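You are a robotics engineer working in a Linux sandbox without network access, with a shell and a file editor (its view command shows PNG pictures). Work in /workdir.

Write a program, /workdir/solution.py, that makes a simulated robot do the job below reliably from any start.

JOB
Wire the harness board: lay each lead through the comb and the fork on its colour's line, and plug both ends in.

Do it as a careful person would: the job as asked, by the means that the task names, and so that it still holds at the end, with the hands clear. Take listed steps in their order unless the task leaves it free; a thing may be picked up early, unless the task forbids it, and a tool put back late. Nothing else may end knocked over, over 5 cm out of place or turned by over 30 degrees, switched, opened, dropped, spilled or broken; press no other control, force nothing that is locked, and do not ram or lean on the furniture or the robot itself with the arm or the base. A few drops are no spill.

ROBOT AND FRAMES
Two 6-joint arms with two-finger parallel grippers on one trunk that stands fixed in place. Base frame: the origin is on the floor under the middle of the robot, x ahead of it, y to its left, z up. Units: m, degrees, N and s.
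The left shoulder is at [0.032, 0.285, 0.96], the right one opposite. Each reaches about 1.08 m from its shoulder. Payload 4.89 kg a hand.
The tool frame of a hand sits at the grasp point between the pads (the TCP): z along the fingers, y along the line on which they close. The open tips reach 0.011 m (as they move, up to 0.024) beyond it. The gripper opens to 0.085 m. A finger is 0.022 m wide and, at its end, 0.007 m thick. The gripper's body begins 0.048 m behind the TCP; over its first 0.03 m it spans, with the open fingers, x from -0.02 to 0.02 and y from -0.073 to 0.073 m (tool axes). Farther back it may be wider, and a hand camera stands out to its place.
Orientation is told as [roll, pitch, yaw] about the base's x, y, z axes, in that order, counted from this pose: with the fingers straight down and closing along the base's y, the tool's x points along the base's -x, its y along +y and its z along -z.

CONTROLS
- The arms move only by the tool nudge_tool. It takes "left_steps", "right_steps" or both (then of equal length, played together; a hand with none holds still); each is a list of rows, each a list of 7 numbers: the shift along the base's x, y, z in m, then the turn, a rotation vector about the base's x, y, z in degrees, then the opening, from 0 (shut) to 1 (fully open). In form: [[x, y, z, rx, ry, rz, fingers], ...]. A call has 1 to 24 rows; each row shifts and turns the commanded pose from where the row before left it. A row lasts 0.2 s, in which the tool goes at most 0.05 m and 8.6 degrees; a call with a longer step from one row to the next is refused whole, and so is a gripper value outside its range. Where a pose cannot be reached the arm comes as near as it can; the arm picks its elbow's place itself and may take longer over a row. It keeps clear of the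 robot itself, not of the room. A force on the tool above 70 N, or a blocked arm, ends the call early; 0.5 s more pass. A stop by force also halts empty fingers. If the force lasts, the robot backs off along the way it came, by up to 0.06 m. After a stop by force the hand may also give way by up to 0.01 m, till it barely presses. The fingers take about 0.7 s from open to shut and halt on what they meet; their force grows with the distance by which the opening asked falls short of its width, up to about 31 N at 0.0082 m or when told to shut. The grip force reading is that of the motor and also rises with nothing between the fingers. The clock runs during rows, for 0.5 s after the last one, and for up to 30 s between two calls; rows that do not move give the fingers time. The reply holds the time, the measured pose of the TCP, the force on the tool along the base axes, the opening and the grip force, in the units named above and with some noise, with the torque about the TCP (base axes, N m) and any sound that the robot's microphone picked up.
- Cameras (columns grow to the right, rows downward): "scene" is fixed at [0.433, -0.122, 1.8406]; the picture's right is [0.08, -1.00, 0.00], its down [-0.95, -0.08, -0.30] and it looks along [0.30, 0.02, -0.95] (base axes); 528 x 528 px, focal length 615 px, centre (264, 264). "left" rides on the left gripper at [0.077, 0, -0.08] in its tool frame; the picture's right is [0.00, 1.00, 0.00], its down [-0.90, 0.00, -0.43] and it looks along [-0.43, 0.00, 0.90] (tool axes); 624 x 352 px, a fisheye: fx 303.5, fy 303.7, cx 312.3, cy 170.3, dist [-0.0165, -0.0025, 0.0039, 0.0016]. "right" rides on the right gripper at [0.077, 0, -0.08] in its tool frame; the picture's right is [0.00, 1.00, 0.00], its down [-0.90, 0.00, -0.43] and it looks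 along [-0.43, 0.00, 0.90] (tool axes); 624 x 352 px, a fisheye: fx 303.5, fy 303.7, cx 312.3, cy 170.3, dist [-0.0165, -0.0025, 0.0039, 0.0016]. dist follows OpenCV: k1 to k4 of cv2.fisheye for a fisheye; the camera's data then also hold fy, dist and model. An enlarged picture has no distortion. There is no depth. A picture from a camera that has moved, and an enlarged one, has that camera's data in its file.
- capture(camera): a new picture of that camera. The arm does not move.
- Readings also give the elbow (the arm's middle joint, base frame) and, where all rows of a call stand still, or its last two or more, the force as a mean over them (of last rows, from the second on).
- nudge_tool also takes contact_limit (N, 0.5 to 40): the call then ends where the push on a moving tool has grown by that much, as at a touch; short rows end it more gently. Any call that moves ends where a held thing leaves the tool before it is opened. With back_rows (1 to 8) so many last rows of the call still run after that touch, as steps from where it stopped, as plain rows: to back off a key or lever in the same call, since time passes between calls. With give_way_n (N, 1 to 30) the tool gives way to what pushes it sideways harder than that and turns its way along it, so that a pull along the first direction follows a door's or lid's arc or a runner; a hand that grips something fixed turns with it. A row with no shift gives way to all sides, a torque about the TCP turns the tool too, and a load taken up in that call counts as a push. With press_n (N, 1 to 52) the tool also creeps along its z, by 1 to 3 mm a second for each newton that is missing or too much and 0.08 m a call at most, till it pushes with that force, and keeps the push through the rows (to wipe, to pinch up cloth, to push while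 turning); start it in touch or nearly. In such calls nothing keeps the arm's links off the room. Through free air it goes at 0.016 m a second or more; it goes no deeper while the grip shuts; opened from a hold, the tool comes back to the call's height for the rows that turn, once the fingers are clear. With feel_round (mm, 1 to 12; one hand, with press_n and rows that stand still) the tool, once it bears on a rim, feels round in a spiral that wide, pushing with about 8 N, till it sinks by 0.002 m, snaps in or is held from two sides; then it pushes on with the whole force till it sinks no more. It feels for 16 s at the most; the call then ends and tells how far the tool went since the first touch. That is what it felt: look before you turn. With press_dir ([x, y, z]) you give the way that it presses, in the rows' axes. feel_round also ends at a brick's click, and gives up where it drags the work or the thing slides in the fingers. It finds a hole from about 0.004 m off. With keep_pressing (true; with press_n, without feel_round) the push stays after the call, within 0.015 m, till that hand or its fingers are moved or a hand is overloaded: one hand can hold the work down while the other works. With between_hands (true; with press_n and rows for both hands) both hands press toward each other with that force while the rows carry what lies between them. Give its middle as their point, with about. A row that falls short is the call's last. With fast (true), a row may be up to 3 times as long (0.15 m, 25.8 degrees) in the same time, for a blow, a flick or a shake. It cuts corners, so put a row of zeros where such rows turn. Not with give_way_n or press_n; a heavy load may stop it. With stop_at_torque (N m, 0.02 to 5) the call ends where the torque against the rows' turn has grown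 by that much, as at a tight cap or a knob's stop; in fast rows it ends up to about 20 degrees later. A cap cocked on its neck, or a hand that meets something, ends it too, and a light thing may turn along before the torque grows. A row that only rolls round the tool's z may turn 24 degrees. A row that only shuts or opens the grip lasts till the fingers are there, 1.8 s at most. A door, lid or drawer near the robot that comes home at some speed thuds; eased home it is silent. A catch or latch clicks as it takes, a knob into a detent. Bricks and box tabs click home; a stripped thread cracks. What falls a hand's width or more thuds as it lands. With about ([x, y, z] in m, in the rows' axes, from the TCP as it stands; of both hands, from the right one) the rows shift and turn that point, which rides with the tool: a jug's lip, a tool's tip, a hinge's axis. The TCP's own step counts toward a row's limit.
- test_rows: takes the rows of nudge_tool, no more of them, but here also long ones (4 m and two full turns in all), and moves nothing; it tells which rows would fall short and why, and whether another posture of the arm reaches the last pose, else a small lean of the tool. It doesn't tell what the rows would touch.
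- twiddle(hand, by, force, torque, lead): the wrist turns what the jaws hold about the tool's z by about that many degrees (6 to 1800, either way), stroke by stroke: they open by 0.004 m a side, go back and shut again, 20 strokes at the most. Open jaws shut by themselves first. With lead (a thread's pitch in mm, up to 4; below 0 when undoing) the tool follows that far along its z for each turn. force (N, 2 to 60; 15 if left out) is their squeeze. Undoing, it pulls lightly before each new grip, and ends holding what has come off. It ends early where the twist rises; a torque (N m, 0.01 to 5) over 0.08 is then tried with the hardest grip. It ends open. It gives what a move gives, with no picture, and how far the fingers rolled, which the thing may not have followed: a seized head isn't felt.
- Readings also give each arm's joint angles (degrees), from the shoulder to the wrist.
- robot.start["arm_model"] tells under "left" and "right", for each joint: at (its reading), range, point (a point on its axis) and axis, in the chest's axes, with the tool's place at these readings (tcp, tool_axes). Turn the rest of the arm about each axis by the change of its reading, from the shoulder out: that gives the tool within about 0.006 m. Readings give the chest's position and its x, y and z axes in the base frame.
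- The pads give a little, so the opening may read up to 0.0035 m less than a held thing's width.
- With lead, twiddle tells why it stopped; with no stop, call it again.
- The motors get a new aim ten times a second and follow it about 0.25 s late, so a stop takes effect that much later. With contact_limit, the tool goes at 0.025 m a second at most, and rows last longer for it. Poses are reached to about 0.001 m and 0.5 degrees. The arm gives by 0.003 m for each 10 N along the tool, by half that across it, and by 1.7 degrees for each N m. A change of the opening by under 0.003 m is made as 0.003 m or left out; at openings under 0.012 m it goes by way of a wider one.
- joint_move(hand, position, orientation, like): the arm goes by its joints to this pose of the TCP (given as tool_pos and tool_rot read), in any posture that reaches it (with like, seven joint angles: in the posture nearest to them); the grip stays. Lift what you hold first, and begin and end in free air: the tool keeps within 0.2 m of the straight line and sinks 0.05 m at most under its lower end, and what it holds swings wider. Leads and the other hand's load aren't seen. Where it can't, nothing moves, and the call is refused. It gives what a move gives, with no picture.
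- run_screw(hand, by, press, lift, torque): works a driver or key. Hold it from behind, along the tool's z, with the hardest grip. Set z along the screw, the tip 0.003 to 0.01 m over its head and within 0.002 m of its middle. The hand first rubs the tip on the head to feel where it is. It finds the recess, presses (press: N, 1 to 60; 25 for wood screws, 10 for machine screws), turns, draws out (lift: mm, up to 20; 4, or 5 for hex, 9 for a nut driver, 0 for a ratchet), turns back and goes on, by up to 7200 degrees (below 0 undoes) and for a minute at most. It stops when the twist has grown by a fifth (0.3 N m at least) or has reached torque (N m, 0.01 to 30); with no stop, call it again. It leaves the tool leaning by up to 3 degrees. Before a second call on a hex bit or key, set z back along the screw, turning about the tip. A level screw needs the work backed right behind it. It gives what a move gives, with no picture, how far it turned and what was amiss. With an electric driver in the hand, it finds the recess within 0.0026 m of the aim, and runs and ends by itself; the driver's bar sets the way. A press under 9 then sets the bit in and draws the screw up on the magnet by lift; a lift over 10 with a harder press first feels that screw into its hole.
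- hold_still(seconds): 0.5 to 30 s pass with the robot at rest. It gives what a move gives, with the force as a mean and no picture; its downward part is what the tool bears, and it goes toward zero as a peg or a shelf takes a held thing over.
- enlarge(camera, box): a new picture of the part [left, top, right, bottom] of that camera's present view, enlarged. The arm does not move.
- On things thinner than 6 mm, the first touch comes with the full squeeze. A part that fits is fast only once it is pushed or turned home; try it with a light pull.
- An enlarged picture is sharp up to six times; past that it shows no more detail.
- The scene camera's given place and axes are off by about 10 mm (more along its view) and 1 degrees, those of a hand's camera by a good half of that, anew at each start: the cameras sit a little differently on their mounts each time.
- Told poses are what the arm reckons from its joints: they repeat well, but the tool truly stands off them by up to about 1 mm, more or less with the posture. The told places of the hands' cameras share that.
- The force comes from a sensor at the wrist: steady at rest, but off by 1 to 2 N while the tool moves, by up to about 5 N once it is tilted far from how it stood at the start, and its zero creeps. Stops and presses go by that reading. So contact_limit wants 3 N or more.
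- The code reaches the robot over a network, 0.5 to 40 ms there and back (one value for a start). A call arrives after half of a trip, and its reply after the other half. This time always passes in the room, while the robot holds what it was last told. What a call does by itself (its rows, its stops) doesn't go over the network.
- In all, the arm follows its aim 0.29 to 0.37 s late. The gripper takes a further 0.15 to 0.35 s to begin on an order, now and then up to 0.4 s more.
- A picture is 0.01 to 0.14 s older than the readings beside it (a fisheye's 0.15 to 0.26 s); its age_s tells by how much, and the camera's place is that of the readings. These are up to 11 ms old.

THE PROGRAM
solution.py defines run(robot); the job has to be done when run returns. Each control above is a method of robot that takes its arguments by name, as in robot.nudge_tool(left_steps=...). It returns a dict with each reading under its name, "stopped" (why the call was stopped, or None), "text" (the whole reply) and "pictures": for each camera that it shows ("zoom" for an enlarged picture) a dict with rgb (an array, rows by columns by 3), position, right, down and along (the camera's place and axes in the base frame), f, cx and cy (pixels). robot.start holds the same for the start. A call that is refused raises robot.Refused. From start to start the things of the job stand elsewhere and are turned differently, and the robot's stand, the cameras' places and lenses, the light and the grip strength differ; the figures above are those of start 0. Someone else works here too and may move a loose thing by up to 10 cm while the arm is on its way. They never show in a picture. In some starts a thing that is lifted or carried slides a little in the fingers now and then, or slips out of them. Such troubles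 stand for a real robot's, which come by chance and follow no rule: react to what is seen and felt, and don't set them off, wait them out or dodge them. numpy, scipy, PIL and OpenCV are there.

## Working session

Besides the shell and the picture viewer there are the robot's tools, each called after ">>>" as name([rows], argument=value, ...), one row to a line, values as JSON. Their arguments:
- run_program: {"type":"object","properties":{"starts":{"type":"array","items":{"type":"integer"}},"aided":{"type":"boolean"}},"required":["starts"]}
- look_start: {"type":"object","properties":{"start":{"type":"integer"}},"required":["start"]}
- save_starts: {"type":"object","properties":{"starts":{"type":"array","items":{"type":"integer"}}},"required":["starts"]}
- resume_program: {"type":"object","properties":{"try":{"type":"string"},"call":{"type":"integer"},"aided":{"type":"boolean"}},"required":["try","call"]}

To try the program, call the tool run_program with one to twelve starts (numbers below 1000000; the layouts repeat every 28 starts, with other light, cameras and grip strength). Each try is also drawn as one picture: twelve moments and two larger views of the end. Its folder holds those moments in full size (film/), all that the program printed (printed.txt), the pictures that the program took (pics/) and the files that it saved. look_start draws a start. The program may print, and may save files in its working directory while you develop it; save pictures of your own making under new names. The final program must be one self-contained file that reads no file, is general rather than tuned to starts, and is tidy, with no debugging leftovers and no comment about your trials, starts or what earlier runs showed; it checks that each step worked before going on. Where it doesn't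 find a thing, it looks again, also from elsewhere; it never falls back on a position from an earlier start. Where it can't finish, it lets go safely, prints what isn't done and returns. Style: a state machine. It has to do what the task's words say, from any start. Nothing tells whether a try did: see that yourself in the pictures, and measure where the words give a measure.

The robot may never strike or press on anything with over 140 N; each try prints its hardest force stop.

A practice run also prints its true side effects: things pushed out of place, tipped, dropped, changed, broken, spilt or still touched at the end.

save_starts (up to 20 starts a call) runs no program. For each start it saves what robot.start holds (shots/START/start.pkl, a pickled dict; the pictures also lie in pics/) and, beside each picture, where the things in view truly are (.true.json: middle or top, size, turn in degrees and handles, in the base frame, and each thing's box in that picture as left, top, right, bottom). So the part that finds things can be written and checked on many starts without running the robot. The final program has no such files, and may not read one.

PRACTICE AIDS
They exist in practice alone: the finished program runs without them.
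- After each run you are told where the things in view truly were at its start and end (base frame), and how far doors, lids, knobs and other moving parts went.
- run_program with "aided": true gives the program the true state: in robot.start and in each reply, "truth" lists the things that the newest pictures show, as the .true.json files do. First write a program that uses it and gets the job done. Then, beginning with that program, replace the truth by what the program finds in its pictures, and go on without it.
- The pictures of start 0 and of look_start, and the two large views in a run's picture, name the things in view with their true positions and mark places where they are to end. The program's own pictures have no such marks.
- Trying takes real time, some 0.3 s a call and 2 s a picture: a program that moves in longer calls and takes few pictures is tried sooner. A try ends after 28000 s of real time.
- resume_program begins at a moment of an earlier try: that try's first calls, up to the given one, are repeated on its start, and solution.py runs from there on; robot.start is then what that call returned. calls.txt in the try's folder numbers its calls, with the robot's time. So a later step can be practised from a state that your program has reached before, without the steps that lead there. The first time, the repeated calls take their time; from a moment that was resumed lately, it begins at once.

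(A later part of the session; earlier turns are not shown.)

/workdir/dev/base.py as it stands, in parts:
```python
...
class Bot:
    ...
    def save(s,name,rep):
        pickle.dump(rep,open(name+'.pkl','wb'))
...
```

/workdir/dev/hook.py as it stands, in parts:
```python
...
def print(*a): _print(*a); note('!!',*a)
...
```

```bash
cd /workdir; cat src/c_rig.py src/d_bench.py
```

```text
# --------------------------------------------------------------------------
# The robot, addressed in the board frame
# --------------------------------------------------------------------------

HANDS = ("left", "right")
SIDE = {"left": 1, "right": -1}
OTHER = {"left": "right", "right": "left"}
FINGERS_DOWN = np.diag([-1.0, 1.0, -1.0])
CAMERA_MOUNT = Pose((0.077, 0.0, -0.08))
CAMERA_LOOK = unit(np.array([-0.43, 0.0, 0.90]))
FINGER_SECTIONS = np.array([(0, 11, 7), (4.5, 7.5, 13.5), (10, 11, 7), (16, 7.5, 13.5), (23, 11, 7), (32, 15, 14),
                            (38, 15, 30), (50, 15, 39), (62, 18, 48), (78, 20, 58)]) * MM
CAMERA_SECTIONS = np.array([(96, 60, 78), (107, 60, 92), (135, 72, 105)]) * MM
FOREARM_RADIUS = 66 * MM
MAX_YAW = 135.0
ROW_SHIFT, ROW_TURN, ROWS_PER_CALL = 0.046, 8.0, 24


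class Trouble(Exception):
    """A step did not work out."""


def attitude(yaw, lean=(0.0, 0.0, 0.0)):
    """Tool axes: fingers down, turned by yaw, then leaned by a level rotation vector."""
    return turn(lean) @ turn(yaw * EZ) @ FINGERS_DOWN


def yaw_and_lean(R):
    axis = np.cross(-EZ, R[:, 2])
    lean = unit(axis) * math.degrees(math.atan2(length(axis), -R[2, 2]))
    return bearing((turn(-lean) @ R @ FINGERS_DOWN)[:, 0]), lean


def between(a, b, share):
    """A tool pose part way from a to b; the wrist never turns through its back."""
    (yaw_a, lean_a), (yaw_b, lean_b) = yaw_and_lean(a.R), yaw_and_lean(b.R)
    return Pose(a.p + share * (b.p - a.p),
                attitude(yaw_a + share * (yaw_b - yaw_a), lean_a + share * (lean_b - lean_a)))


def looking_at(point, distance, R):
    """The tool pose with these axes whose camera has the point in its middle."""
    return Pose(point - R @ (CAMERA_MOUNT.p + distance * CAMERA_LOOK), R)


def outline(rise, xs, ys):
    """Points round a section of the hand, at a height over the fingertips (tool frame)."""
    middle = np.array([np.mean(xs), np.mean(ys), FINGERTIP - MM - rise])
    return along_polyline(rectangle(middle, np.ptp(xs) / 2 * EX, np.ptp(ys) / 2 * EY), 2.5 * MM + rise / 12)[0]


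def finger_points(gap):
    """Points on each of the two fingers at this opening."""
    return [np.vstack([outline(rise, (-half, half), (side * gap / 2, side * (gap / 2 + thickness)))
                       for rise, half, thickness in FINGER_SECTIONS]) for side in (-1, 1)]


@functools.lru_cache(maxsize=32)
def hand_points(gap):
    camera = [outline(rise, (near, far), mm(-17, 17)) for rise, near, far in CAMERA_SECTIONS]
    return np.vstack(finger_points(gap) + camera)


class Arm:
    """Link lengths of one arm, taken from the robot's model of it."""

    def __init__(self, model, chest):
        points, axes = np.array(model["point"]), np.array(model["axis"])
        tool_z = np.array(model["tool_axes"])[2]
        wrist = points[6] + tool_z * ((points[5] - points[6]) @ tool_z)
        self.shoulder = chest + points[0]
        self.tool = length(np.array(model["tcp"]) - wrist)
        self.offset = (wrist - points[0]) @ axes[1]
        self.wrist_link = abs((wrist - points[5]) @ axes[5])
        self.span = sum(length(np.cross(points[i] - points[j], axes[1])) for i, j in ((3, 1), (4, 3)))

    def forearm_end(self, tool):
        """Where the forearm ends when the tool has this pose (base frame)."""
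        wrist = tool.p - self.tool * tool.R[:, 2] - self.shoulder
        heading = math.radians(bearing(wrist)) - math.asin(np.clip(self.offset / length(wrist[:2]), -1, 1))
        across = np.array([-math.sin(heading), math.cos(heading), 0.0])
        return self.shoulder + wrist - self.offset * across - self.wrist_link * unit(np.cross(tool.R[:, 2], across))


class Rig:
    """Moves the hands and takes calibrated views."""

    def __init__(self, robot):
        self.robot, self.reading = robot, robot.start
        self.board = Pose()
        self.scene_error = Pose()
        self.mount_error = {hand: Pose() for hand in HANDS}
        self.aim = {hand: self.told(hand) for hand in HANDS}
        self.opening = {hand: 1.0 for hand in HANDS}
        chest = np.array(robot.start["chest position"])
        self.arms = {hand: Arm(robot.start["arm_model"][hand], chest) for hand in HANDS}
        self.lens = dict(robot.start["pictures"])
        self.lens_on_tool = {hand: self.told(hand).inv() @ told_camera(self.lens[hand]) for hand in HANDS}

    def told(self, hand):
        R = Rotation.from_euler("xyz", self.reading[hand + "_tool_rot"], degrees=True).as_matrix()
        return Pose(self.reading[hand + "_tool_pos"], R @ FINGERS_DOWN)

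    def tool(self, hand):
        return self.board.inv() @ self.told(hand)

    def gap(self, hand):
        return self.reading[hand + "_finger_gap"]

    def force(self, hand):
        return np.array(self.reading[hand + "_wrist_force"]) @ self.board.R

    def slack(self, hand, tool):
        """How much farther the arm could stretch than this pose needs."""
        arm = self.arms[hand]
        return arm.span - length(arm.forearm_end(self.board @ tool) - arm.shoulder)

    def forearm_height(self, hand, tool):
        return self.arms[hand].forearm_end(self.board @ tool)[2] - FOREARM_RADIUS - self.board.p[2]

    def within_reach(self, hand, tool, pivot=None):
        """The pose, leaned about the pivot as little as the arm's length needs."""
        pivot = tool.p if pivot is None else pivot
        outward = unit(level(pivot - self.board.inv()(self.arms[hand].shoulder)))
        for angle in range(0, 56, 2):
            leaned = Pose(pivot, turn(angle * np.cross(outward, EZ))) @ tool.shifted(-pivot)
            if self.slack(hand, leaned) > 12 * MM:
                return leaned
        raise Trouble(f"a place is out of the {hand} hand's reach")

    def move(self, paths, gaps=None, step=ROW_SHIFT, settle=0, loaded=False, **options):
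        """Takes each hand through its list of poses, in step with the other.

        Rows count from where the hand was found after the last move; if that one ended
        loaded, with the arm sprung, they count from where it was told to be.
        Gives the reason why the robot stopped early, or None.
        """
        for hand, gap in (gaps or {}).items():
            self.opening[hand] = min(1.0, gap / FULL_GAP)
        poses = {hand: [self.aim[hand]] for hand in paths}
        for targets in zip(*paths.values()):
            legs = {hand: (poses[hand][-1], self.board @ target) for hand, target in zip(paths, targets)}
            count = max(self._row_count(a, b, step) for a, b in legs.values())
            for hand, (a, b) in legs.items():
                poses[hand] += [between(a, b, (i + 1) / count) for i in range(count)]
        for hand in paths:
            poses[hand] += [poses[hand][-1]] * settle
        for first in range(0, len(next(iter(poses.values()))) - 1, ROWS_PER_CALL):
            stopped = self._play({hand: poses[hand][first:first + ROWS_PER_CALL + 1] for hand in paths}, loaded, options)
            if stopped:
                return stopped
        return None

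    @staticmethod
    def _row_count(a, b, step):
        (yaw_a, lean_a), (yaw_b, lean_b) = yaw_and_lean(a.R), yaw_and_lean(b.R)
        swing = math.hypot(yaw_b - yaw_a, length(lean_b - lean_a)) + 0.3 * length(lean_b - lean_a)
        return max(1, math.ceil(length(b.p - a.p) / step), math.ceil(swing / ROW_TURN))

    def _play(self, poses, loaded, options):
        rows = {hand + "_steps": [[*map(float, b.p - a.p), *map(float, turn_vector(b.R @ a.R.T)), self.opening[hand]]
                                  for a, b in zip(path[:-1], path[1:])] for hand, path in poses.items()}
        self.reading = self.robot.nudge_tool(**rows, **options)
        self.aim = {hand: self.told(hand) for hand in HANDS}
        if self.reading["stopped"]:
            return self.reading["stopped"]
        for hand, path in poses.items():
            if loaded:
                self.aim[hand] = path[-1]
            elif length(self.aim[hand].p - path[-1].p) > 15 * MM:
                return f"the {hand} hand fell short"
        return None

    def go(self, hand, *poses, gap=None, **options):
        return self.move({hand: list(poses)}, None if gap is None else {hand: gap}, **options)

    def grip(self, hands, gap):
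        self.move({hand: [self.tool(hand)] for hand in hands}, {hand: gap for hand in hands})

    def _camera(self, name, told):
        if name == "scene":
            return self.board.inv() @ self.scene_error @ told
        mount = self.told(name) @ CAMERA_MOUNT
        return self.board.inv() @ mount @ self.mount_error[name] @ mount.inv() @ told

    def enlarge(self, name, point, width):
        """A view that shows about this width around the point."""
        lens = self.lens[name]
        told = told_camera(lens) if name == "scene" else self.told(name) @ self.lens_on_tool[name]
        local = self._camera(name, told).inv()(point)
        rows, columns = lens["rgb"].shape[:2]
        half = min(lens["f"] * width / length(local) / 2, rows / 2 if name == "scene" else 0.4 * rows)
        middle = np.clip(project(lens, local), half, np.array([columns, rows]) - half)
        return self.zoom(name, middle, half)

    def zoom(self, name, middle, half):
        """A view of a square of the camera's pixels."""
        box = [int(round(value)) for value in (*(middle - half), *(middle + half))]
        picture = self.robot.enlarge(camera=name, box=box)["pictures"]["zoom"]
        fingers = None if name == "scene" else [self.tool(name)(finger) for finger in finger_points(self.gap(name))]
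        return View(picture, self._camera(name, told_camera(picture)), fingers)


# --------------------------------------------------------------------------
# What lies on the bench, and where a hand has room
# --------------------------------------------------------------------------

PLUG_CORNERS = np.vstack([BODY_CORNERS, NOSE_CORNERS, BOOT_CORNERS])
PLUG_FOOTPRINT = np.array(list(itertools.product(mm(*range(-11, 12, 2)), mm(*range(-24, 25, 2)), [0.0])))


def find_chart(plan):
    """The cells of the plan that the chart covers (a large white area behind the board), and the chart's pose.

    Chart frame: origin in the middle of its foot, x toward its back, z up.
    """
    beside = plan.seen & np.any(np.abs(plan.points[..., :2]) > BOARD_HALF + 8 * MM, axis=-1)
    grey = plan.rgb.min(axis=-1)
    on_board = plan.seen & (ground_z(plan.points) == 0)
    near = beside & np.all(np.abs(plan.points[..., :2]) < BOARD_HALF + 70 * MM, axis=-1)
    white = beside & (plan.points[..., 0] > 0) & (grey > (np.median(grey[on_board]) + np.median(grey[near])) / 2)
    labels, _ = ndimage.label(morph(morph(white, cv2.MORPH_CLOSE, 4), cv2.MORPH_OPEN, 4))
    areas = np.bincount(labels.ravel(), minlength=2)[1:]
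    covered = np.zeros(grey.shape, np.uint8)
    if areas.max() < 4000:
        return covered > 0, None
    hull = cv2.convexHull(np.argwhere(labels == areas.argmax() + 1)[:, ::-1].astype(np.int32))
    cv2.fillConvexPoly(covered, hull, 1)
    corners = [plan.points[row, column] for column, row in cv2.approxPolyDP(hull, 6, True)[:, 0]]
    middle = np.mean(corners, axis=0)
    sides = [sorted(side, key=lambda end: end[1]) for side in zip(corners, corners[1:] + corners[:1])]
    right, left = max((side for side in sides if np.cross(side[1] - side[0], middle - side[0])[2] < 0),
                      key=lambda side: side[1][1] - side[0][1] - abs(side[1][0] - side[0][0]))
    return covered > 0, Pose(level(right + left) / 2 + TABLE_Z * EZ, turn((bearing(left - right) - 90) * EZ))


class Bench:
    """The loose plugs and cords, and the height of everything, from a set of views."""

    def __init__(self, views, seated):
        self.plan = plan = Plan(views, *BENCH_AREA, BODY_HALF[2])
        self.covered, self.chart = find_chart(plan)
        plan.masks &= ~self.covered
        plan.seen &= ~self.covered
        self.begun = [line for line in LINES if seated[line]]
        self.seated = [line.seat(end) for line in LINES for end in seated[line]]
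        self.cords = {}
        self.plugs = {line: self._loose_plugs(line, seated[line]) for line in LINES}

    def _loose_plugs(self, line, seated):
        """The plugs of this lead that are in no socket, from left to right; none unless all are seen."""
        found = [(score, plug) for score, plug in self.plan.plugs(line.channel)
                 if all(length(level(plug.p - seat.p)) > 15 * MM for seat in self.seated)][:4]
        found += [(math.inf, line.seat(end)) for end in seated]
        pairs = [(a, b) for a, b in itertools.combinations(found, 2)
                 if length(a[1](BOOT_END) - b[1](BOOT_END)) < line.cord_length + 25 * MM]
        if seated:
            pairs = [(a, b) for a, b in pairs if a[0] < math.inf == b[0]][:1] if len(seated) == 1 else []
        best, plugs = -math.inf, []
        for (score_a, a), (score_b, b) in pairs[:3]:
            cord = self.plan.trace(line.channel, a(1.15 * BOOT_END), b(1.15 * BOOT_END))
            merit = score_a + score_b + 8 * self.plan.at(self.plan.masks[line.channel], cord[None]).mean()
            if merit > best:
                best, plugs, self.cords[line] = merit, [a] if seated else [a, b], cord
        return sorted(plugs, key=lambda plug: -plug.p[1])

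    def burden(self, line):
        """How much of the other loose leads lies on this one's cord, or on the board where it is to go."""
        cord, burden = self.cords.get(line), 0.0
        for other, its_cord in self.cords.items():
            if other is line or cord is None:
                continue
            burden += 0.6 * np.any(np.all(np.abs(its_cord[:, :2]) < BOARD_HALF - 12 * MM, axis=1))
            covered = self.plan.at(self.plan.masks[other.channel], cord[None])[0] > 0.5
            runs, count = ndimage.label(ndimage.binary_dilation(covered, iterations=5))
            for run in range(1, count + 1):
                middle = cord[runs == run].mean(axis=0)
                if min(length(level(plug.p - middle)) for plug in self.plugs[other]) < 28 * MM:
                    burden += 0.3
                elif np.linalg.norm(level(its_cord - middle), axis=1).min() < 8 * MM:
                    burden += 1.0
        return burden

    def snag(self, line):
        """The side on which this lead comes out from behind the chart, if its cord is caught in the chart's foot."""
        if self.chart is None or line not in self.cords:
            return None
        cord = self.cords[line]
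        depth, place, _ = self.chart.inv()(cord).T
        unseen = self.plan.at(self.plan.masks[line.channel], cord[None])[0] < 0.5
        caught = place[unseen & (depth > -6 * MM) & (np.abs(place) < CHART_HALF)]
        return None if len(caught) < 5 else "left" if caught.mean() > 0 else "right"

    def relief(self, line, others, with_chart=True):
        """The heights round a plug of this lead; others are that lead's further plugs."""
        plugs = [plug for other in LINES if other is not line for plug in self.plugs[other]]
        return Relief(self, line, others + self.seated + plugs, self.covered & with_chart)


class Relief:
    """A height map of the bench, a little widened, for one plug to be handled in."""

    def __init__(self, bench, line, plugs, chart_cells):
        self.plan = plan = bench.plan
        self.ground = ground_z(plan.points).astype(np.float32)
        height = self.ground.copy()
        for other in LINES:
            if other is line:
                continue
            if other in bench.begun:
                cord, top = morph(plan.masks[other.channel], cv2.MORPH_DILATE, 3), PORT_Z + CORD_RADIUS
            else:
                printed = np.zeros(height.shape, np.uint8)
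                cv2.polylines(printed, [np.round(plan.cells(other.printed)).astype(np.int32)], False, 1, 11)
                cord, top = plan.masks[other.channel] & (printed == 0), self.ground + 2 * CORD_RADIUS
            height = np.where(cord, np.maximum(height, top), height).astype(np.float32)
        solids = [box_corners(*block) for block in BLOCKS]
        solids += [pin + box_corners(mm(-2.5, -2.5, 0), (PIN_RADIUS, PIN_RADIUS, PIN_HEIGHT)) for pin in PINS]
        solids += [plug(part) for plug in plugs for part in (BODY_CORNERS * 1.15, NOSE_CORNERS, BOOT_CORNERS, CORD_STUB)]
        for corners in sorted(solids, key=lambda corners: corners[:, 2].max()):
            cv2.fillConvexPoly(height, cv2.convexHull(np.round(plan.cells(corners)).astype(np.int32)),
                               float(corners[:, 2].max()))
        depth = cv2.distanceTransform(chart_cells.astype(np.uint8), cv2.DIST_L2, 3) * plan.cell
        self.height = cv2.dilate(np.maximum(height, TABLE_Z + 4 * depth), disc(1))

    def _under(self, image, points):
        column, row = np.round(self.plan.cells(points)).astype(int).T
        return image[np.clip(row, 0, image.shape[0] - 1), np.clip(column, 0, image.shape[1] - 1)]

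    def clearance(self, points):
        """How far the lowest of these points is above what lies under it."""
        return float((points[:, 2] - self._under(self.height, points)).min())

    def bare(self, plug):
        """Whether the plug would rest on plain ground that has been seen."""
        points = plug(PLUG_FOOTPRINT)
        return bool(np.all(self._under(self.height, points) < ground_z(plug.p) + 0.1 * MM)
                    and np.all(self._under(self.ground, points) > ground_z(plug.p) - 0.1 * MM)
                    and np.all(self._under(self.plan.seen, points)))
```

```bash
cd /workdir; cat src/a_geometry.py
```

```text
"""Wires the harness board with two arms.

The board is found with the scene camera and then serves as the target on which
all three cameras are calibrated.  Each lead is taken by both plugs, plugged into
the junction, laid through the comb and its fork, and plugged into its holder.

Board frame: origin in the middle of the board's top face, y along the board
toward the junction, x across it toward the red line, z up.
Plug frame: origin in the middle of the body, y toward the nose, z through the
wide faces.  Lengths are in metres and angles in degrees.
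"""
import collections
import functools
import itertools
import math

import cv2
import numpy as np
from scipy import ndimage, sparse
from scipy.optimize import least_squares
from scipy.sparse.csgraph import dijkstra
from scipy.spatial import ConvexHull, KDTree
from scipy.spatial.transform import Rotation

MM = 0.001
EX, EY, EZ = np.eye(3)


# --------------------------------------------------------------------------
# Geometry
# --------------------------------------------------------------------------

def turn(vector):
    """Rotation matrix of a rotation vector in degrees."""
    return Rotation.from_rotvec(vector, degrees=True).as_matrix()


def turn_vector(matrix):
    return Rotation.from_matrix(matrix).as_rotvec(degrees=True)


def unit(vector):
    return vector / np.maximum(np.linalg.norm(vector, axis=-1, keepdims=True), 1e-12)


def length(vector):
    return float(np.linalg.norm(vector))


def level(vector):
    return vector * (1.0, 1.0, 0.0)


def bearing(vector):
    return math.degrees(math.atan2(vector[1], vector[0]))


def mm(*values):
    return np.array(values, float) * MM


class Pose:
    """A rigid transform: place p and axes R (as columns)."""

    def __init__(self, p=(0.0, 0.0, 0.0), R=np.eye(3)):
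        self.p, self.R = np.array(p, float), np.array(R, float)

    @staticmethod
    def of(six):
        return Pose(six[:3], turn(six[3:]))

    def six(self):
        return np.r_[self.p, turn_vector(self.R)]

    def __matmul__(self, other):
        return Pose(self(other.p), self.R @ other.R)

    def __call__(self, points):
        return np.asarray(points) @ self.R.T + self.p

    def inv(self):
        return Pose(-self.p @ self.R, self.R.T)

    def shifted(self, shift):
        return Pose(self.p + shift, self.R)


def flat_plug(middle, heading):
    """Pose of a plug that lies flat with its nose toward this bearing."""
    return Pose(middle, turn((heading - 90) * EZ))


def spread(metres, degrees):
    """Standard deviations of a small rigid motion."""
    return np.r_[np.broadcast_to(metres, 3), np.broadcast_to(degrees, 3)].astype(float)


def robust_fit(residuals, start, sigma, scale):
    """Gauss-Newton with Cauchy weights and a zero-mean Gaussian prior."""
    x = np.array(start, float)
    steps = np.diag(sigma * 1e-3)
    for _ in range(5):
        r = residuals(x)
        J = np.column_stack([(residuals(x + step) - r) / 1e-3 for step in steps])
        weight = 1.0 / (scale ** 2 + r ** 2)
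        x -= sigma * np.linalg.solve(J.T @ (J * weight[:, None]) + np.eye(len(x)),
                                     J.T @ (weight * r) + x / sigma)
    return x


def box_corners(low, high):
    return np.array(list(itertools.product(*zip(low, high))))


# --------------------------------------------------------------------------
# Dimensions of the board, a lead, a finger and the wiring chart
# --------------------------------------------------------------------------

BENCH_HEIGHTS = (0.55, 0.95)
BENCH_AREA = (mm(-220, -620), mm(400, 620))
BOARD_HALF = mm(95, 309.3)
TABLE_Z = -12 * MM
JUNCTION_BOX = (mm(-79, 254, 0), mm(79, 296, 38))
PORT_Z = 20 * MM
COMB_Y = 74.7 * MM
SLOT_PITCH = 18 * MM
PIN_HEIGHT = 42 * MM
PIN_RADIUS = 2.5 * MM
BODY_HALF = mm(9, 13, 7)
BODY_CHAMFER = 1.2 * MM
BOOT_END = mm(0, -23, 0)
CORD_RADIUS = 2 * MM
FULL_GAP = 85 * MM
FINGERTIP = 24 * MM
FINGER_WIDTH = 22 * MM
CHART_HALF, CHART_LEAN = 210 * MM, 26.0


class Line:
    """One colour's way over the board: port, comb slot, fork, holder.

    Beyond the fork, its spare cord has room at an angle to one side: the bow, counted toward x.
    """

    def __init__(self, name, channel, xs, ys, cord_length, bow):
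        port_x, slot_x, fork_x, holder_x = mm(*xs)
        fork_y, bend_y, holder_y = mm(*ys)
        self.name, self.channel, self.cord_length, self.bow = name, channel, cord_length, bow
        self.comb = np.array([slot_x, COMB_Y, 0.0])
        self.fork = np.array([fork_x, fork_y, 0.0])
        self.mouth = {"junction": Pose([port_x, JUNCTION_BOX[0][1], PORT_Z]),
                      "holder": Pose([holder_x, holder_y, PORT_Z], turn(180 * EZ))}
        self.label = np.array([port_x, 273.4 * MM, JUNCTION_BOX[1][2]])
        self.holder_box = (np.array([holder_x, holder_y, 0.0]) + mm(-16, -32, 0),
                           np.array([holder_x, holder_y, 0.0]) + mm(16, 0, 36))
        self.holder = np.mean(self.holder_box, axis=0)
        self.printed = np.array([(x, y, 0.0) for x, y in (
            (port_x, JUNCTION_BOX[0][1]), (port_x, 189.4 * MM), (slot_x, COMB_Y + 35 * MM),
            (slot_x, COMB_Y - 30 * MM), (fork_x, fork_y + 30 * MM), (fork_x, fork_y - 30 * MM),
            (holder_x, bend_y), (holder_x, holder_y))])

    def seat(self, end):
        """Pose of a plug that is home at this end."""
        return self.mouth[end] @ Pose(-BODY_HALF[1] * EY)


LINES = [Line("red", 0, (60, 27, 62, 68), (-45.0, -140, -189.9), 0.443, 25),
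         Line("blue", 1, (20, 9, 20, 23), (-109.6, -215, -264.3), 0.518, -10),
         Line("yellow", 2, (-20, -9, -20, -23), (-109.6, -215, -264.3), 0.518, 10),
         Line("green", 3, (-60, -27, -62, -68), (-45.0, -140, -189.9), 0.443, -25)]
WHITE, DARK = 4, 5
PINS = np.unique(np.round([slot + side * SLOT_PITCH / 2 * EX for line in LINES
                           for slot in (line.comb, line.fork) for side in (-1, 1)], 6), axis=0)
BLOCKS = [JUNCTION_BOX] + [line.holder_box for line in LINES]


def along_polyline(corners, spacing, margin=0.0):
    """Evenly spaced points on a polyline, away from its corners, and their tangents."""
    points, tangents = [], []
    for a, b in zip(corners[:-1], corners[1:]):
        span = length(b - a)
        for s in np.linspace(margin, span - margin, max(2, round(span / spacing))):
            points.append(a + unit(b - a) * s)
            tangents.append(unit(b - a))
    return np.array(points), np.array(tangents)


def rectangle(middle, u, v):
    return np.array([middle + a * u + b * v for a, b in ((-1, -1), (1, -1), (1, 1), (-1, 1), (-1, -1))])


class Marks:
    """Sample points of one printed stripe or edge of the board."""

    def __init__(self, corners, spacing, margin, channel, width, facing=EZ):
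        self.points, self.tangents = along_polyline(corners, spacing, margin)
        self.channel, self.width, self.facing = channel, width, facing


def board_marks():
    marks = [Marks(rectangle(np.zeros(3), 89 * MM * EX, 303.25 * MM * EY), 12 * MM, 8 * MM, DARK, 0.5 * MM)]
    for line in LINES:
        marks.append(Marks(line.printed, 7 * MM, 7 * MM, line.channel, 2.4 * MM))
        marks.append(Marks(rectangle(line.label, 15.15 * MM * EX, 15.15 * MM * EY),
                           5 * MM, 5 * MM, line.channel, None))
        for mouth in line.mouth.values():
            marks.append(Marks(rectangle(mouth.p, 7 * MM * EX, 5 * MM * EZ), 2 * MM, 1.5 * MM,
                               WHITE, 0.8 * MM, -mouth.R[:, 1]))
    return marks


MARKS = board_marks()
BODY_CORNERS = np.array([sign * (BODY_HALF - BODY_CHAMFER * (1 - axis))
                         for sign in box_corners([-1] * 3, [1] * 3) for axis in np.eye(3)])
```

>>> run_program(starts=[3,5])

```text
start 3: the program crashed; ended at 29 s after 36 calls; force stops 0; side effects: none; picture: runs/026_start3/film.png
truly, at the start (base frame, m): sensor lead middle [1.022, 0.003, 0.745]; lead plug middle [1.082, 0.236, 0.747], turned -10.0 degrees; lead plug middle [0.979, -0.231, 0.747], turned -176.0 degrees; sensor lead middle [1.013, -0.065, 0.743]; lead plug middle [1.008, 0.214, 0.747], turned -7.0 degrees; lead plug middle [1.016, -0.342, 0.747], turned 162.0 degrees; sensor lead middle [0.963, -0.082, 0.743]; lead plug middle [0.953, 0.2, 0.747], turned 2.0 degrees; lead plug middle [0.973, -0.364, 0.747], turned -178.0 degrees; sensor lead middle [0.719, -0.122, 0.743]; lead plug middle [0.724, 0.123, 0.747], turned -1.0 degrees; lead plug middle [0.713, -0.366, 0.747], turned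 179.0 degrees
truly, at the end (base frame, m): sensor lead middle [1.022, 0.003, 0.745]; lead plug middle [1.082, 0.236, 0.747], turned -10.0 degrees; lead plug middle [0.979, -0.231, 0.747], turned -176.0 degrees; sensor lead middle [1.013, -0.065, 0.743]; lead plug middle [1.008, 0.214, 0.747], turned -7.0 degrees; lead plug middle [1.016, -0.342, 0.747], turned 162.0 degrees; sensor lead middle [0.963, -0.082, 0.743]; lead plug middle [0.953, 0.2, 0.747], turned 2.0 degrees; lead plug middle [0.973, -0.364, 0.747], turned -178.0 degrees; sensor lead middle [0.719, -0.122, 0.743]; lead plug middle [0.724, 0.123, 0.747], turned -1.0 degrees; lead plug middle [0.713, -0.366, 0.747], turned 179.0 degrees; wiring chart middle [1.151, -0.038, 0.873], turned -89.0 degrees; wire coil middle [1.22, 0.52, 0.753], turned -25.0 degrees
red: a plug lies where it cannot be taken
Traceback (most recent call last):
  File "solution.py", line 1962, in run
    MAIN(w) if MAIN else w.run()
                         ~~~~~^^
  File "solution.py", line 1289, in run
    state = state()
  File "solution.py", line 1929, in g
    _pk.dump((name,_enc({k:v for k,v in s.__dict__.items() if k!='rig'}),_enc({k:getattr(s.rig,k) for k in RIGKEYS}),s.start_file),open('log/s%03d.pkl'%n,'wb'))
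    ~~~~~~~~^^^^^^^^^^^^^^^^^^^^^^^^^^^^^^^^^^^^^^^^^^^^^^^^^^^^^^^^^^^^^^^^^^^^^^^^^^^^^^^^^^^^^^^^^^^^^^^^^^^^^^^^^^^^^^^^^^^^^^^^^^^^^^^^^^^^^^^^^^^^^^^^^^^^
_pickle.PicklingError: Can't pickle <class '<run_path>.Line'>: import of module '<run_path>' failed

start 5: the program ran to its end; ended at 233 s after 169 calls; force stops 0; side effects: none; picture: runs/026_start5/film.png
truly, at the start (base frame, m): sensor lead middle [0.943, -0.073, 0.743]; lead plug middle [0.942, 0.171, 0.747], turned 0.0 degrees; lead plug middle [0.944, -0.318, 0.747], turned -180.0 degrees; sensor lead middle [1.002, -0.056, 0.745]; lead plug middle [0.98, 0.225, 0.747], turned 5.0 degrees; lead plug middle [1.028, -0.335, 0.748], turned 178.0 degrees; sensor lead middle [0.898, 0.051, 0.743]; lead plug middle [0.878, 0.333, 0.747], turned 4.0 degrees; lead plug middle [0.918, -0.23, 0.747], turned -176.0 degrees; sensor lead middle [0.652, 0.053, 0.743]; lead plug middle [0.653, 0.298, 0.747], turned 0.0 degrees; lead plug middle [0.651, -0.191, 0.747], turned 180.0 degrees
truly, at the end (base frame, m): sensor lead middle [0.911, -0.069, 0.743]; lead plug middle [0.942, 0.173, 0.747], turned -2.0 degrees; lead plug middle [0.899, -0.312, 0.747], turned -179.0 degrees; sensor lead middle [0.951, -0.126, 0.745]; lead plug middle [0.973, 0.154, 0.747], turned -5.0 degrees; lead plug middle [0.926, -0.402, 0.75], turned 162.0 degrees; sensor lead middle [0.89, 0.052, 0.743]; lead plug middle [0.878, 0.333, 0.747], turned 4.0 degrees; lead plug middle [0.887, -0.23, 0.747], turned -178.0 degrees; sensor lead middle [0.652, 0.053, 0.743]; lead plug middle [0.653, 0.298, 0.747], turned 0.0 degrees; lead plug middle [0.651, -0.191, 0.747], turned 180.0 degrees; harness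 clip middle [1.129, -0.596, 0.752], turned -20.0 degrees; wiring chart middle [1.101, -0.127, 0.873], turned -111.0 degrees; parts bin middle [1.15, -0.62, 0.79], turned -88.0 degrees; harness clip middle [1.21, -0.618, 0.752], turned -82.0 degrees
blue: stopped in row 15 (left hand): the force on the tool changed by as much as was asked; the commanded pose now lies on the row's line, as far along as the tool got
blue: stopped in row 15 (left hand): the force on the tool changed by as much as was asked; the commanded pose now lies on the row's line, as far along as the tool got
blue: a plug has slipped out of the fingers
```

```bash
cd /workdir; cat runs/026_start3/out.txt | cut -c1-260 | tail -20; echo; grep -v "^       mv" runs/026_start5/out.txt | cut -c1-260
```

```text
   bench {'red': ([[255, 290, 81], [152, -178, -84]], np.float64(0.0)), 'blue': ([[181, 267, 84], [189, -289, -108]], np.float64(1.0)), 'yellow': ([[125, 253, 90], [145, -312, -87]], np.float64(0.0)), 'green': ([[-105, 177, 90], [-115, -314, -90]], np.float64(
       mv n25 l [-446.6  551.2  298.1] err [0.3 0.7 0.3] F [-0.3 -0.4 -0.4] gap 25.3 r [-448.5 -449.8  298.3] err [-0.4 -0.3  0.5] F [ 0.8 -0.1  0.1] gap 25.6
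   bench {'red': ([[255, 290, 81], [152, -178, -84]], np.float64(0.0)), 'blue': ([[181, 267, 81], [189, -289, -108]], np.float64(1.0)), 'yellow': ([[125, 253, 93], [145, -312, -87]], np.float64(0.0)), 'green': ([[-105, 177, 90], [-115, -314, -90]], np.float64(
== n34 t23 look red
       mv n35 l [221.4 294.5  72.6] err [ 0.6 -1.4 -0. ] F [-1.3  0.5  0.6] gap 25.3
     best_plug_fit n36 [253.9 284.9  -3.3  -1.5   0.2 -10.1] share 1.00
== n36 t29 unsnag red
!! red: a plug lies where it cannot be taken
== n36 t29 recover red
Traceback (most recent call last):
  File "solution.py", line 1962, in run
    MAIN(w) if MAIN else w.run()
                         ~~~~~^^
  File "solution.py", line 1289, in run
    state = state()
  File "solution.py", line 1929, in g
    _pk.dump((name,_enc({k:v for k,v in s.__dict__.items() if k!='rig'}),_enc({k:getattr(s.rig,k) for k in RIGKEYS}),s.start_file),open('log/s%03d.pkl'%n,'wb'))
    ~~~~~~~~^^^^^^^^^^^^^^^^^^^^^^^^^^^^^^^^^^^^^^^^^^^^^^^^^^^^^^^^^^^^^^^^^^^^^^^^^^^^^^^^^^^^^^^^^^^^^^^^^^^^^^^^^^^^^^^^^^^^^^^^^^^^^^^^^^^^^^^^^^^^^^^^^^^^
_pickle.PicklingError: Can't pickle <class '<run_path>.Line'>: import of module '<run_path>' failed


== n0 t0 find_board 
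== n2 t2 calibrate 
     solve_mounts 2 shots [781.1 -50.9 751.7  -0.    0.   -0.1] worst 0.1
     solve_mounts 4 shots [780.7 -49.9 751.3  -0.    0.    0.1] worst 0.8
     solve_mounts 6 shots [779.4 -49.5 750.6  -0.    0.    0.1] worst 1.4
     solve_mounts 8 shots [779.  -49.8 750.7  -0.    0.    0.1] worst 3.9
== n14 t16 survey 
   bench {'red': ([[163, 221, 90], [166, -268, -90]], np.float64(0.0)), 'blue': ([[202, 274, 96], [250, -285, -93]], np.float64(0.0)), 'yellow': ([[100, 382, 93], [139, -180, -87]], np.float64(0.0)), 'green': ([[-125, 348, 90], [-127, -141, -90]], np.float64(0
   bench {'red': ([[163, 221, 90], [166, -268, -90]], np.float64(0.0)), 'blue': ([[202, 274, 96], [250, -285, -93]], np.float64(0.0)), 'yellow': ([[100, 382, 93], [139, -180, -87]], np.float64(0.0)), 'green': ([[-125, 348, 90], [-127, -141, -90]], np.float64(0
== n34 t23 look blue
     best_plug_fit n36 [ 250.7 -285.9   -3.7    0.5   -9.3  178.3] share 1.00
== n36 t29 unsnag blue
     n38 stopped in row 7 (right hand): the force on the tool changed by as much as was asked; the  | None
     n41 stopped in row 3 (right hand): the force on the tool changed by as much as was asked; the  | None
== n43 t42 survey blue
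   bench {'red': ([[163, 221, 90], [116, -260, -117]], np.float64(0.0)), 'blue': ([[203, 260, 93], [140, -290, -120]], np.float64(0.0)), 'yellow': ([[100, 382, 93], [137, -180, -90]], np.float64(0.0)), 'green': ([[-124, 348, 90], [-127, -141, -90]], np.float64
== n53 t45 look blue
     best_plug_fit n55 [ 140.7 -291.3   -5.1   -0.1   -1.1  150.7] share 0.90
== n55 t51 unsnag blue
== n60 t67 survey blue
   bench {'red': ([[163, 222, 90], [121, -264, -96]], np.float64(0.3)), 'blue': ([[207, 292, 90], [153, -258, -93]], np.float64(0.0)), 'yellow': ([[100, 383, 93], [116, -181, -93]], np.float64(0.0)), 'green': ([[-125, 348, 90], [-127, -141, -90]], np.float64(0
== n70 t70 look blue
     best_plug_fit n72 [ 153.8 -258.1   -4.5    0.6   -1.6  177.3] share 0.90
== n72 t76 unsnag blue
== n77 t90 survey blue
   bench {'red': ([[163, 223, 87], [121, -262, -90]], np.float64(0.3)), 'blue': ([[211, 321, 96], [155, -223, -84]], np.float64(0.0)), 'yellow': ([[100, 383, 93], [108, -181, -87]], np.float64(0.0)), 'green': ([[-125, 348, 90], [-127, -141, -90]], np.float64(0
== n87 t93 look blue
     best_plug_fit n89 [ 154.4 -222.8   -4.3   -0.8    3.2 -173.3] share 0.92
== n89 t99 unsnag blue
== n89 t99 draw_out blue
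     n94 stopped in row 15 (left hand): the force on the tool changed by as much as was asked; the  | None
!! blue: stopped in row 15 (left hand): the force on the tool changed by as much as was asked; the commanded pose now lies on the row's line, as far along as the tool got
== n94 t118 recover blue
     n99 stopped in row 6 (right hand): the force on the tool changed by as much as was asked; the  | None
== n101 t128 survey blue
   bench {'red': ([[163, 223, 87], [121, -262, -90]], np.float64(0.3)), 'blue': ([[211, 321, 93], [160, -222, -84]], np.float64(0.0)), 'yellow': ([[100, 383, 93], [108, -181, -87]], np.float64(0.0)), 'green': ([[-124, 348, 90], [-127, -142, -90]], np.float64(0
== n111 t132 look blue
     best_plug_fit n113 [ 160.5 -222.8   -4.3   -0.9    4.1 -172.9] share 0.91
== n113 t138 unsnag blue
== n113 t138 draw_out blue
     n118 stopped in row 15 (left hand): the force on the tool changed by as much as was asked; the  | None
!! blue: stopped in row 15 (left hand): the force on the tool changed by as much as was asked; the commanded pose now lies on the row's line, as far along as the tool got
== n118 t156 recover blue
     n123 stopped in row 6 (right hand): the force on the tool changed by as much as was asked; the  | None
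== n125 t165 survey blue
   bench {'red': ([[163, 223, 87], [121, -262, -90]], np.float64(0.3)), 'blue': ([[211, 321, 93], [162, -223, -87]], np.float64(0.0)), 'yellow': ([[100, 383, 93], [108, -180, -87]], np.float64(0.0)), 'green': ([[-125, 348, 90], [-127, -141, -90]], np.float64(0
== n135 t170 look blue
     best_plug_fit n137 [ 162.3 -222.9   -3.8   -1.4    5.9 -174.9] share 0.94
== n137 t175 unsnag blue
== n137 t175 draw_out blue
== n153 t214 survey blue
   bench {'red': ([[164, 222, 87], [121, -262, -90]], np.float64(0.3)), 'blue': ([[196, 218, 87], [164, -342, -99]], np.float64(0.0)), 'yellow': ([[100, 382, 93], [109, -181, -87]], np.float64(0.0)), 'green': ([[-125, 348, 90], [-127, -141, -90]], np.float64(0
== n163 t219 look blue
     best_plug_fit n165 [ 163.8 -342.4   -2.    29.7   -5.9  168.8] share 1.00
== n165 t224 unsnag blue
     n169 stopped in row 5 (right hand): the held thing left the tool; the commanded pose is now the | None
!! blue: a plug has slipped out of the fingers
== n169 t233 recover blue
ABORT
```

View /workdir/runs/026_start5/film.png

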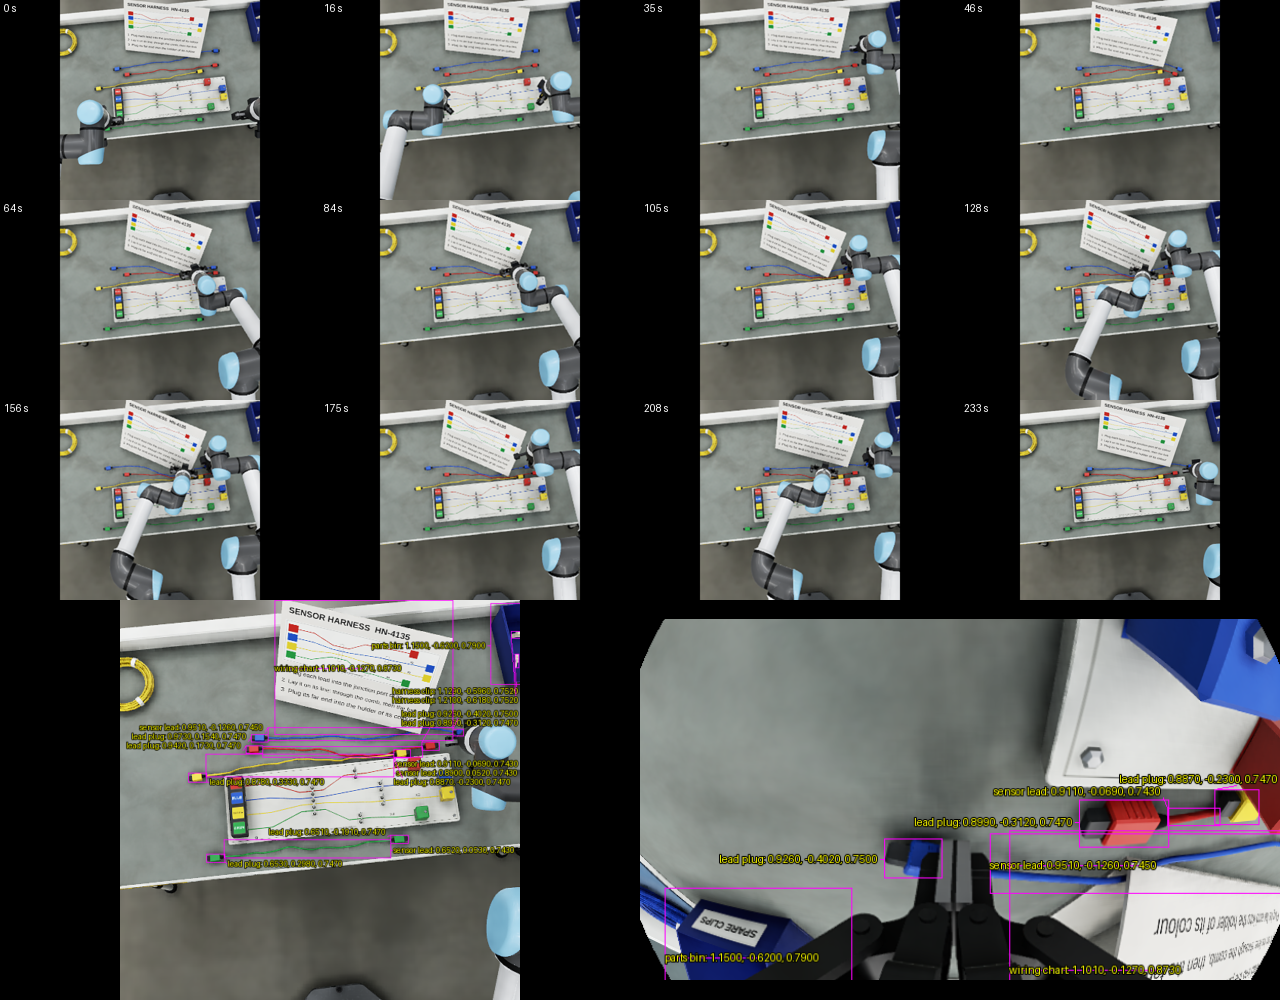

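```bash
cd /workdir; awk '/== n137 t175 draw_out/,/== n153/' runs/026_start5/out.txt | cut -c1-200; grep "bench" runs/026_start5/out.txt | sed 's/.*chart/chart/'; awk '/== n89 t99 draw_out/,/== n94/' runs/026_start5/out.txt | cut -c1-200; ls runs/026_start5/film runs/026_start5
```

```text
== n137 t175 draw_out blue
       mv n138 r [ 161.6 -223.3   35.9] err [-1.1 -0.4  0.9] F [ 0.5 -0.6 -0.2] gap 24.8
       mv n139 r [ 161.6 -222.2   17.4] err [-0.9  0.7  0.4] F [ 0.3 -0.   0.4] gap 24.8
       mv n140 r [ 161.6 -222.3   17.5] err [-0.  -0.1  0.1] F [0.3 0.2 0.6] gap 17.9
       mv n141 l [114.4 -81.5  91.6] err [-0.2 -0.8  0.3] F [ 2.3  1.2 -0.5] gap 84.8
       mv n142 l [153.4 -92.4  37.1] err [0.7 1.2 3.2] F [-1.1  2.3  3.9] gap 85.5
       mv n143 r [ 162.  -222.4   22.7] err [ 0.4 -0.   0.1] F [ 0.3 -0.5 -0.4] gap 17.9
       mv n144 r [ 161.  -238.3   22. ] err [-0.6  4.1 -0.6] F [-0.5  9.5 -0.3] gap 17.9
       mv n145 r [ 160.6 -255.3   21.8] err [-1.   7.1 -0.8] F [ 0.6 16.2 -0.3] gap 17.9
       mv n146 r [ 161.6 -282.3   22.4] err [-0.1  0.1 -0.2] F [-0.1 -0.1 -0.2] gap 17.9
       mv n147 r [ 161.7 -302.1   22.4] err [ 0.1  0.3 -0.2] F [0.1 1.  0.1] gap 17.9
       mv n148 r [ 162.1 -321.6   22. ] err [ 0.5  0.8 -0.6] F [0.2 1.3 0.1] gap 17.9
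       mv n149 r [ 161.2 -341.4   22.2] err [-0.5  1.  -0.4] F [ 0.5  1.3 -0.3] gap 17.9
       mv n150 r [ 161.1 -340.4   18.2] err [-0.1  1.   0. ] F [ 0.   0.4 -0.2] gap 17.9
       mv n151 r [ 161.1 -340.5   18.2] err [-0.  -0.1 -0. ] F [-0.3  0.3 -0.2] gap 26.0
       mv n152 r [ 161.2 -340.7   84.4] err [-0.3 -0.2 -0.6] F [ 0.3 -0.  -0.1] gap 26.0
       mv n153 l [115.6 -80.3 132.1] err [ 0.3 -0.2 -0.1] F [ 1.3  0.7 -1.2] gap 84.8
== n153 t214 survey blue
chart [264.5  16.  -13.2] ['blue']
chart [264.5  16.  -13.2] ['blue']
chart [232.   -3.  -19.1] ['blue']
chart [219.5  38.  -27.1] ['blue']
chart [221.5  69.5 -31.4] ['blue']
chart [223.5  69.  -31.1] ['blue']
chart [225.5  67.5 -30.8] ['blue']
chart [238.5 -31.  -21.9] ['blue']
== n89 t99 draw_out blue
       mv n90 r [ 154.8 -223.9   35.4] err [ 0.2 -1.2  0.9] F [ 0.   0.6 -0.1] gap 25.2
       mv n91 r [ 154.6 -222.7   15.9] err [ 0.1  0.  -0.6] F [-0.  -0.1  0.5] gap 25.2
       mv n92 r [ 154.6 -222.6   15.8] err [ 0.   0.1 -0.1] F [-0.2 -0.2  0.3] gap 17.9
       mv n93 l [109.  -77.6  91.5] err [-0.1 -0.1  0.2] F [ 1.6  0.9 -0.6] gap 85.2
     n94 stopped in row 15 (left hand): the force on the tool changed by as much as was asked; the  | None
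       mv n94 l [145.5 -90.3  36.8] err [-1.4  0.5  2.9] F [ 1.2  1.1 -0.5] gap 85.2
!! blue: stopped in row 15 (left hand): the force on the tool changed by as much as was asked; the commanded pose now lies on the row's line, as far along as the tool got
== n94 t118 recover blue
runs/026_start5:
calls.txt
film
film.png
log
out.txt
pics
printed.txt
solution.py

runs/026_start5/film:
00_0s.png
01_16s.png
02_35s.png
03_46s.png
04_64s.png
05_84s.png
06_105s.png
07_128s.png
08_156s.png
09_175s.png
10_208s.png
11_233s.png
```

```bash
cd /workdir; python3 -c "
from PIL import Image
ims=[Image.open('runs/026_start5/film/'+f) for f in ('07_128s.png','08_156s.png','10_208s.png','11_233s.png')]
print([i.size for i in ims])
w,h=ims[0].size
o=Image.new('RGB',(2*w,2*h))
for k,i in enumerate(ims): o.paste(i,((k%2)*w,(k//2)*h))
o.save('view/a.png')"
```

```text
[(640, 400), (640, 400), (640, 400), (640, 400)]
```

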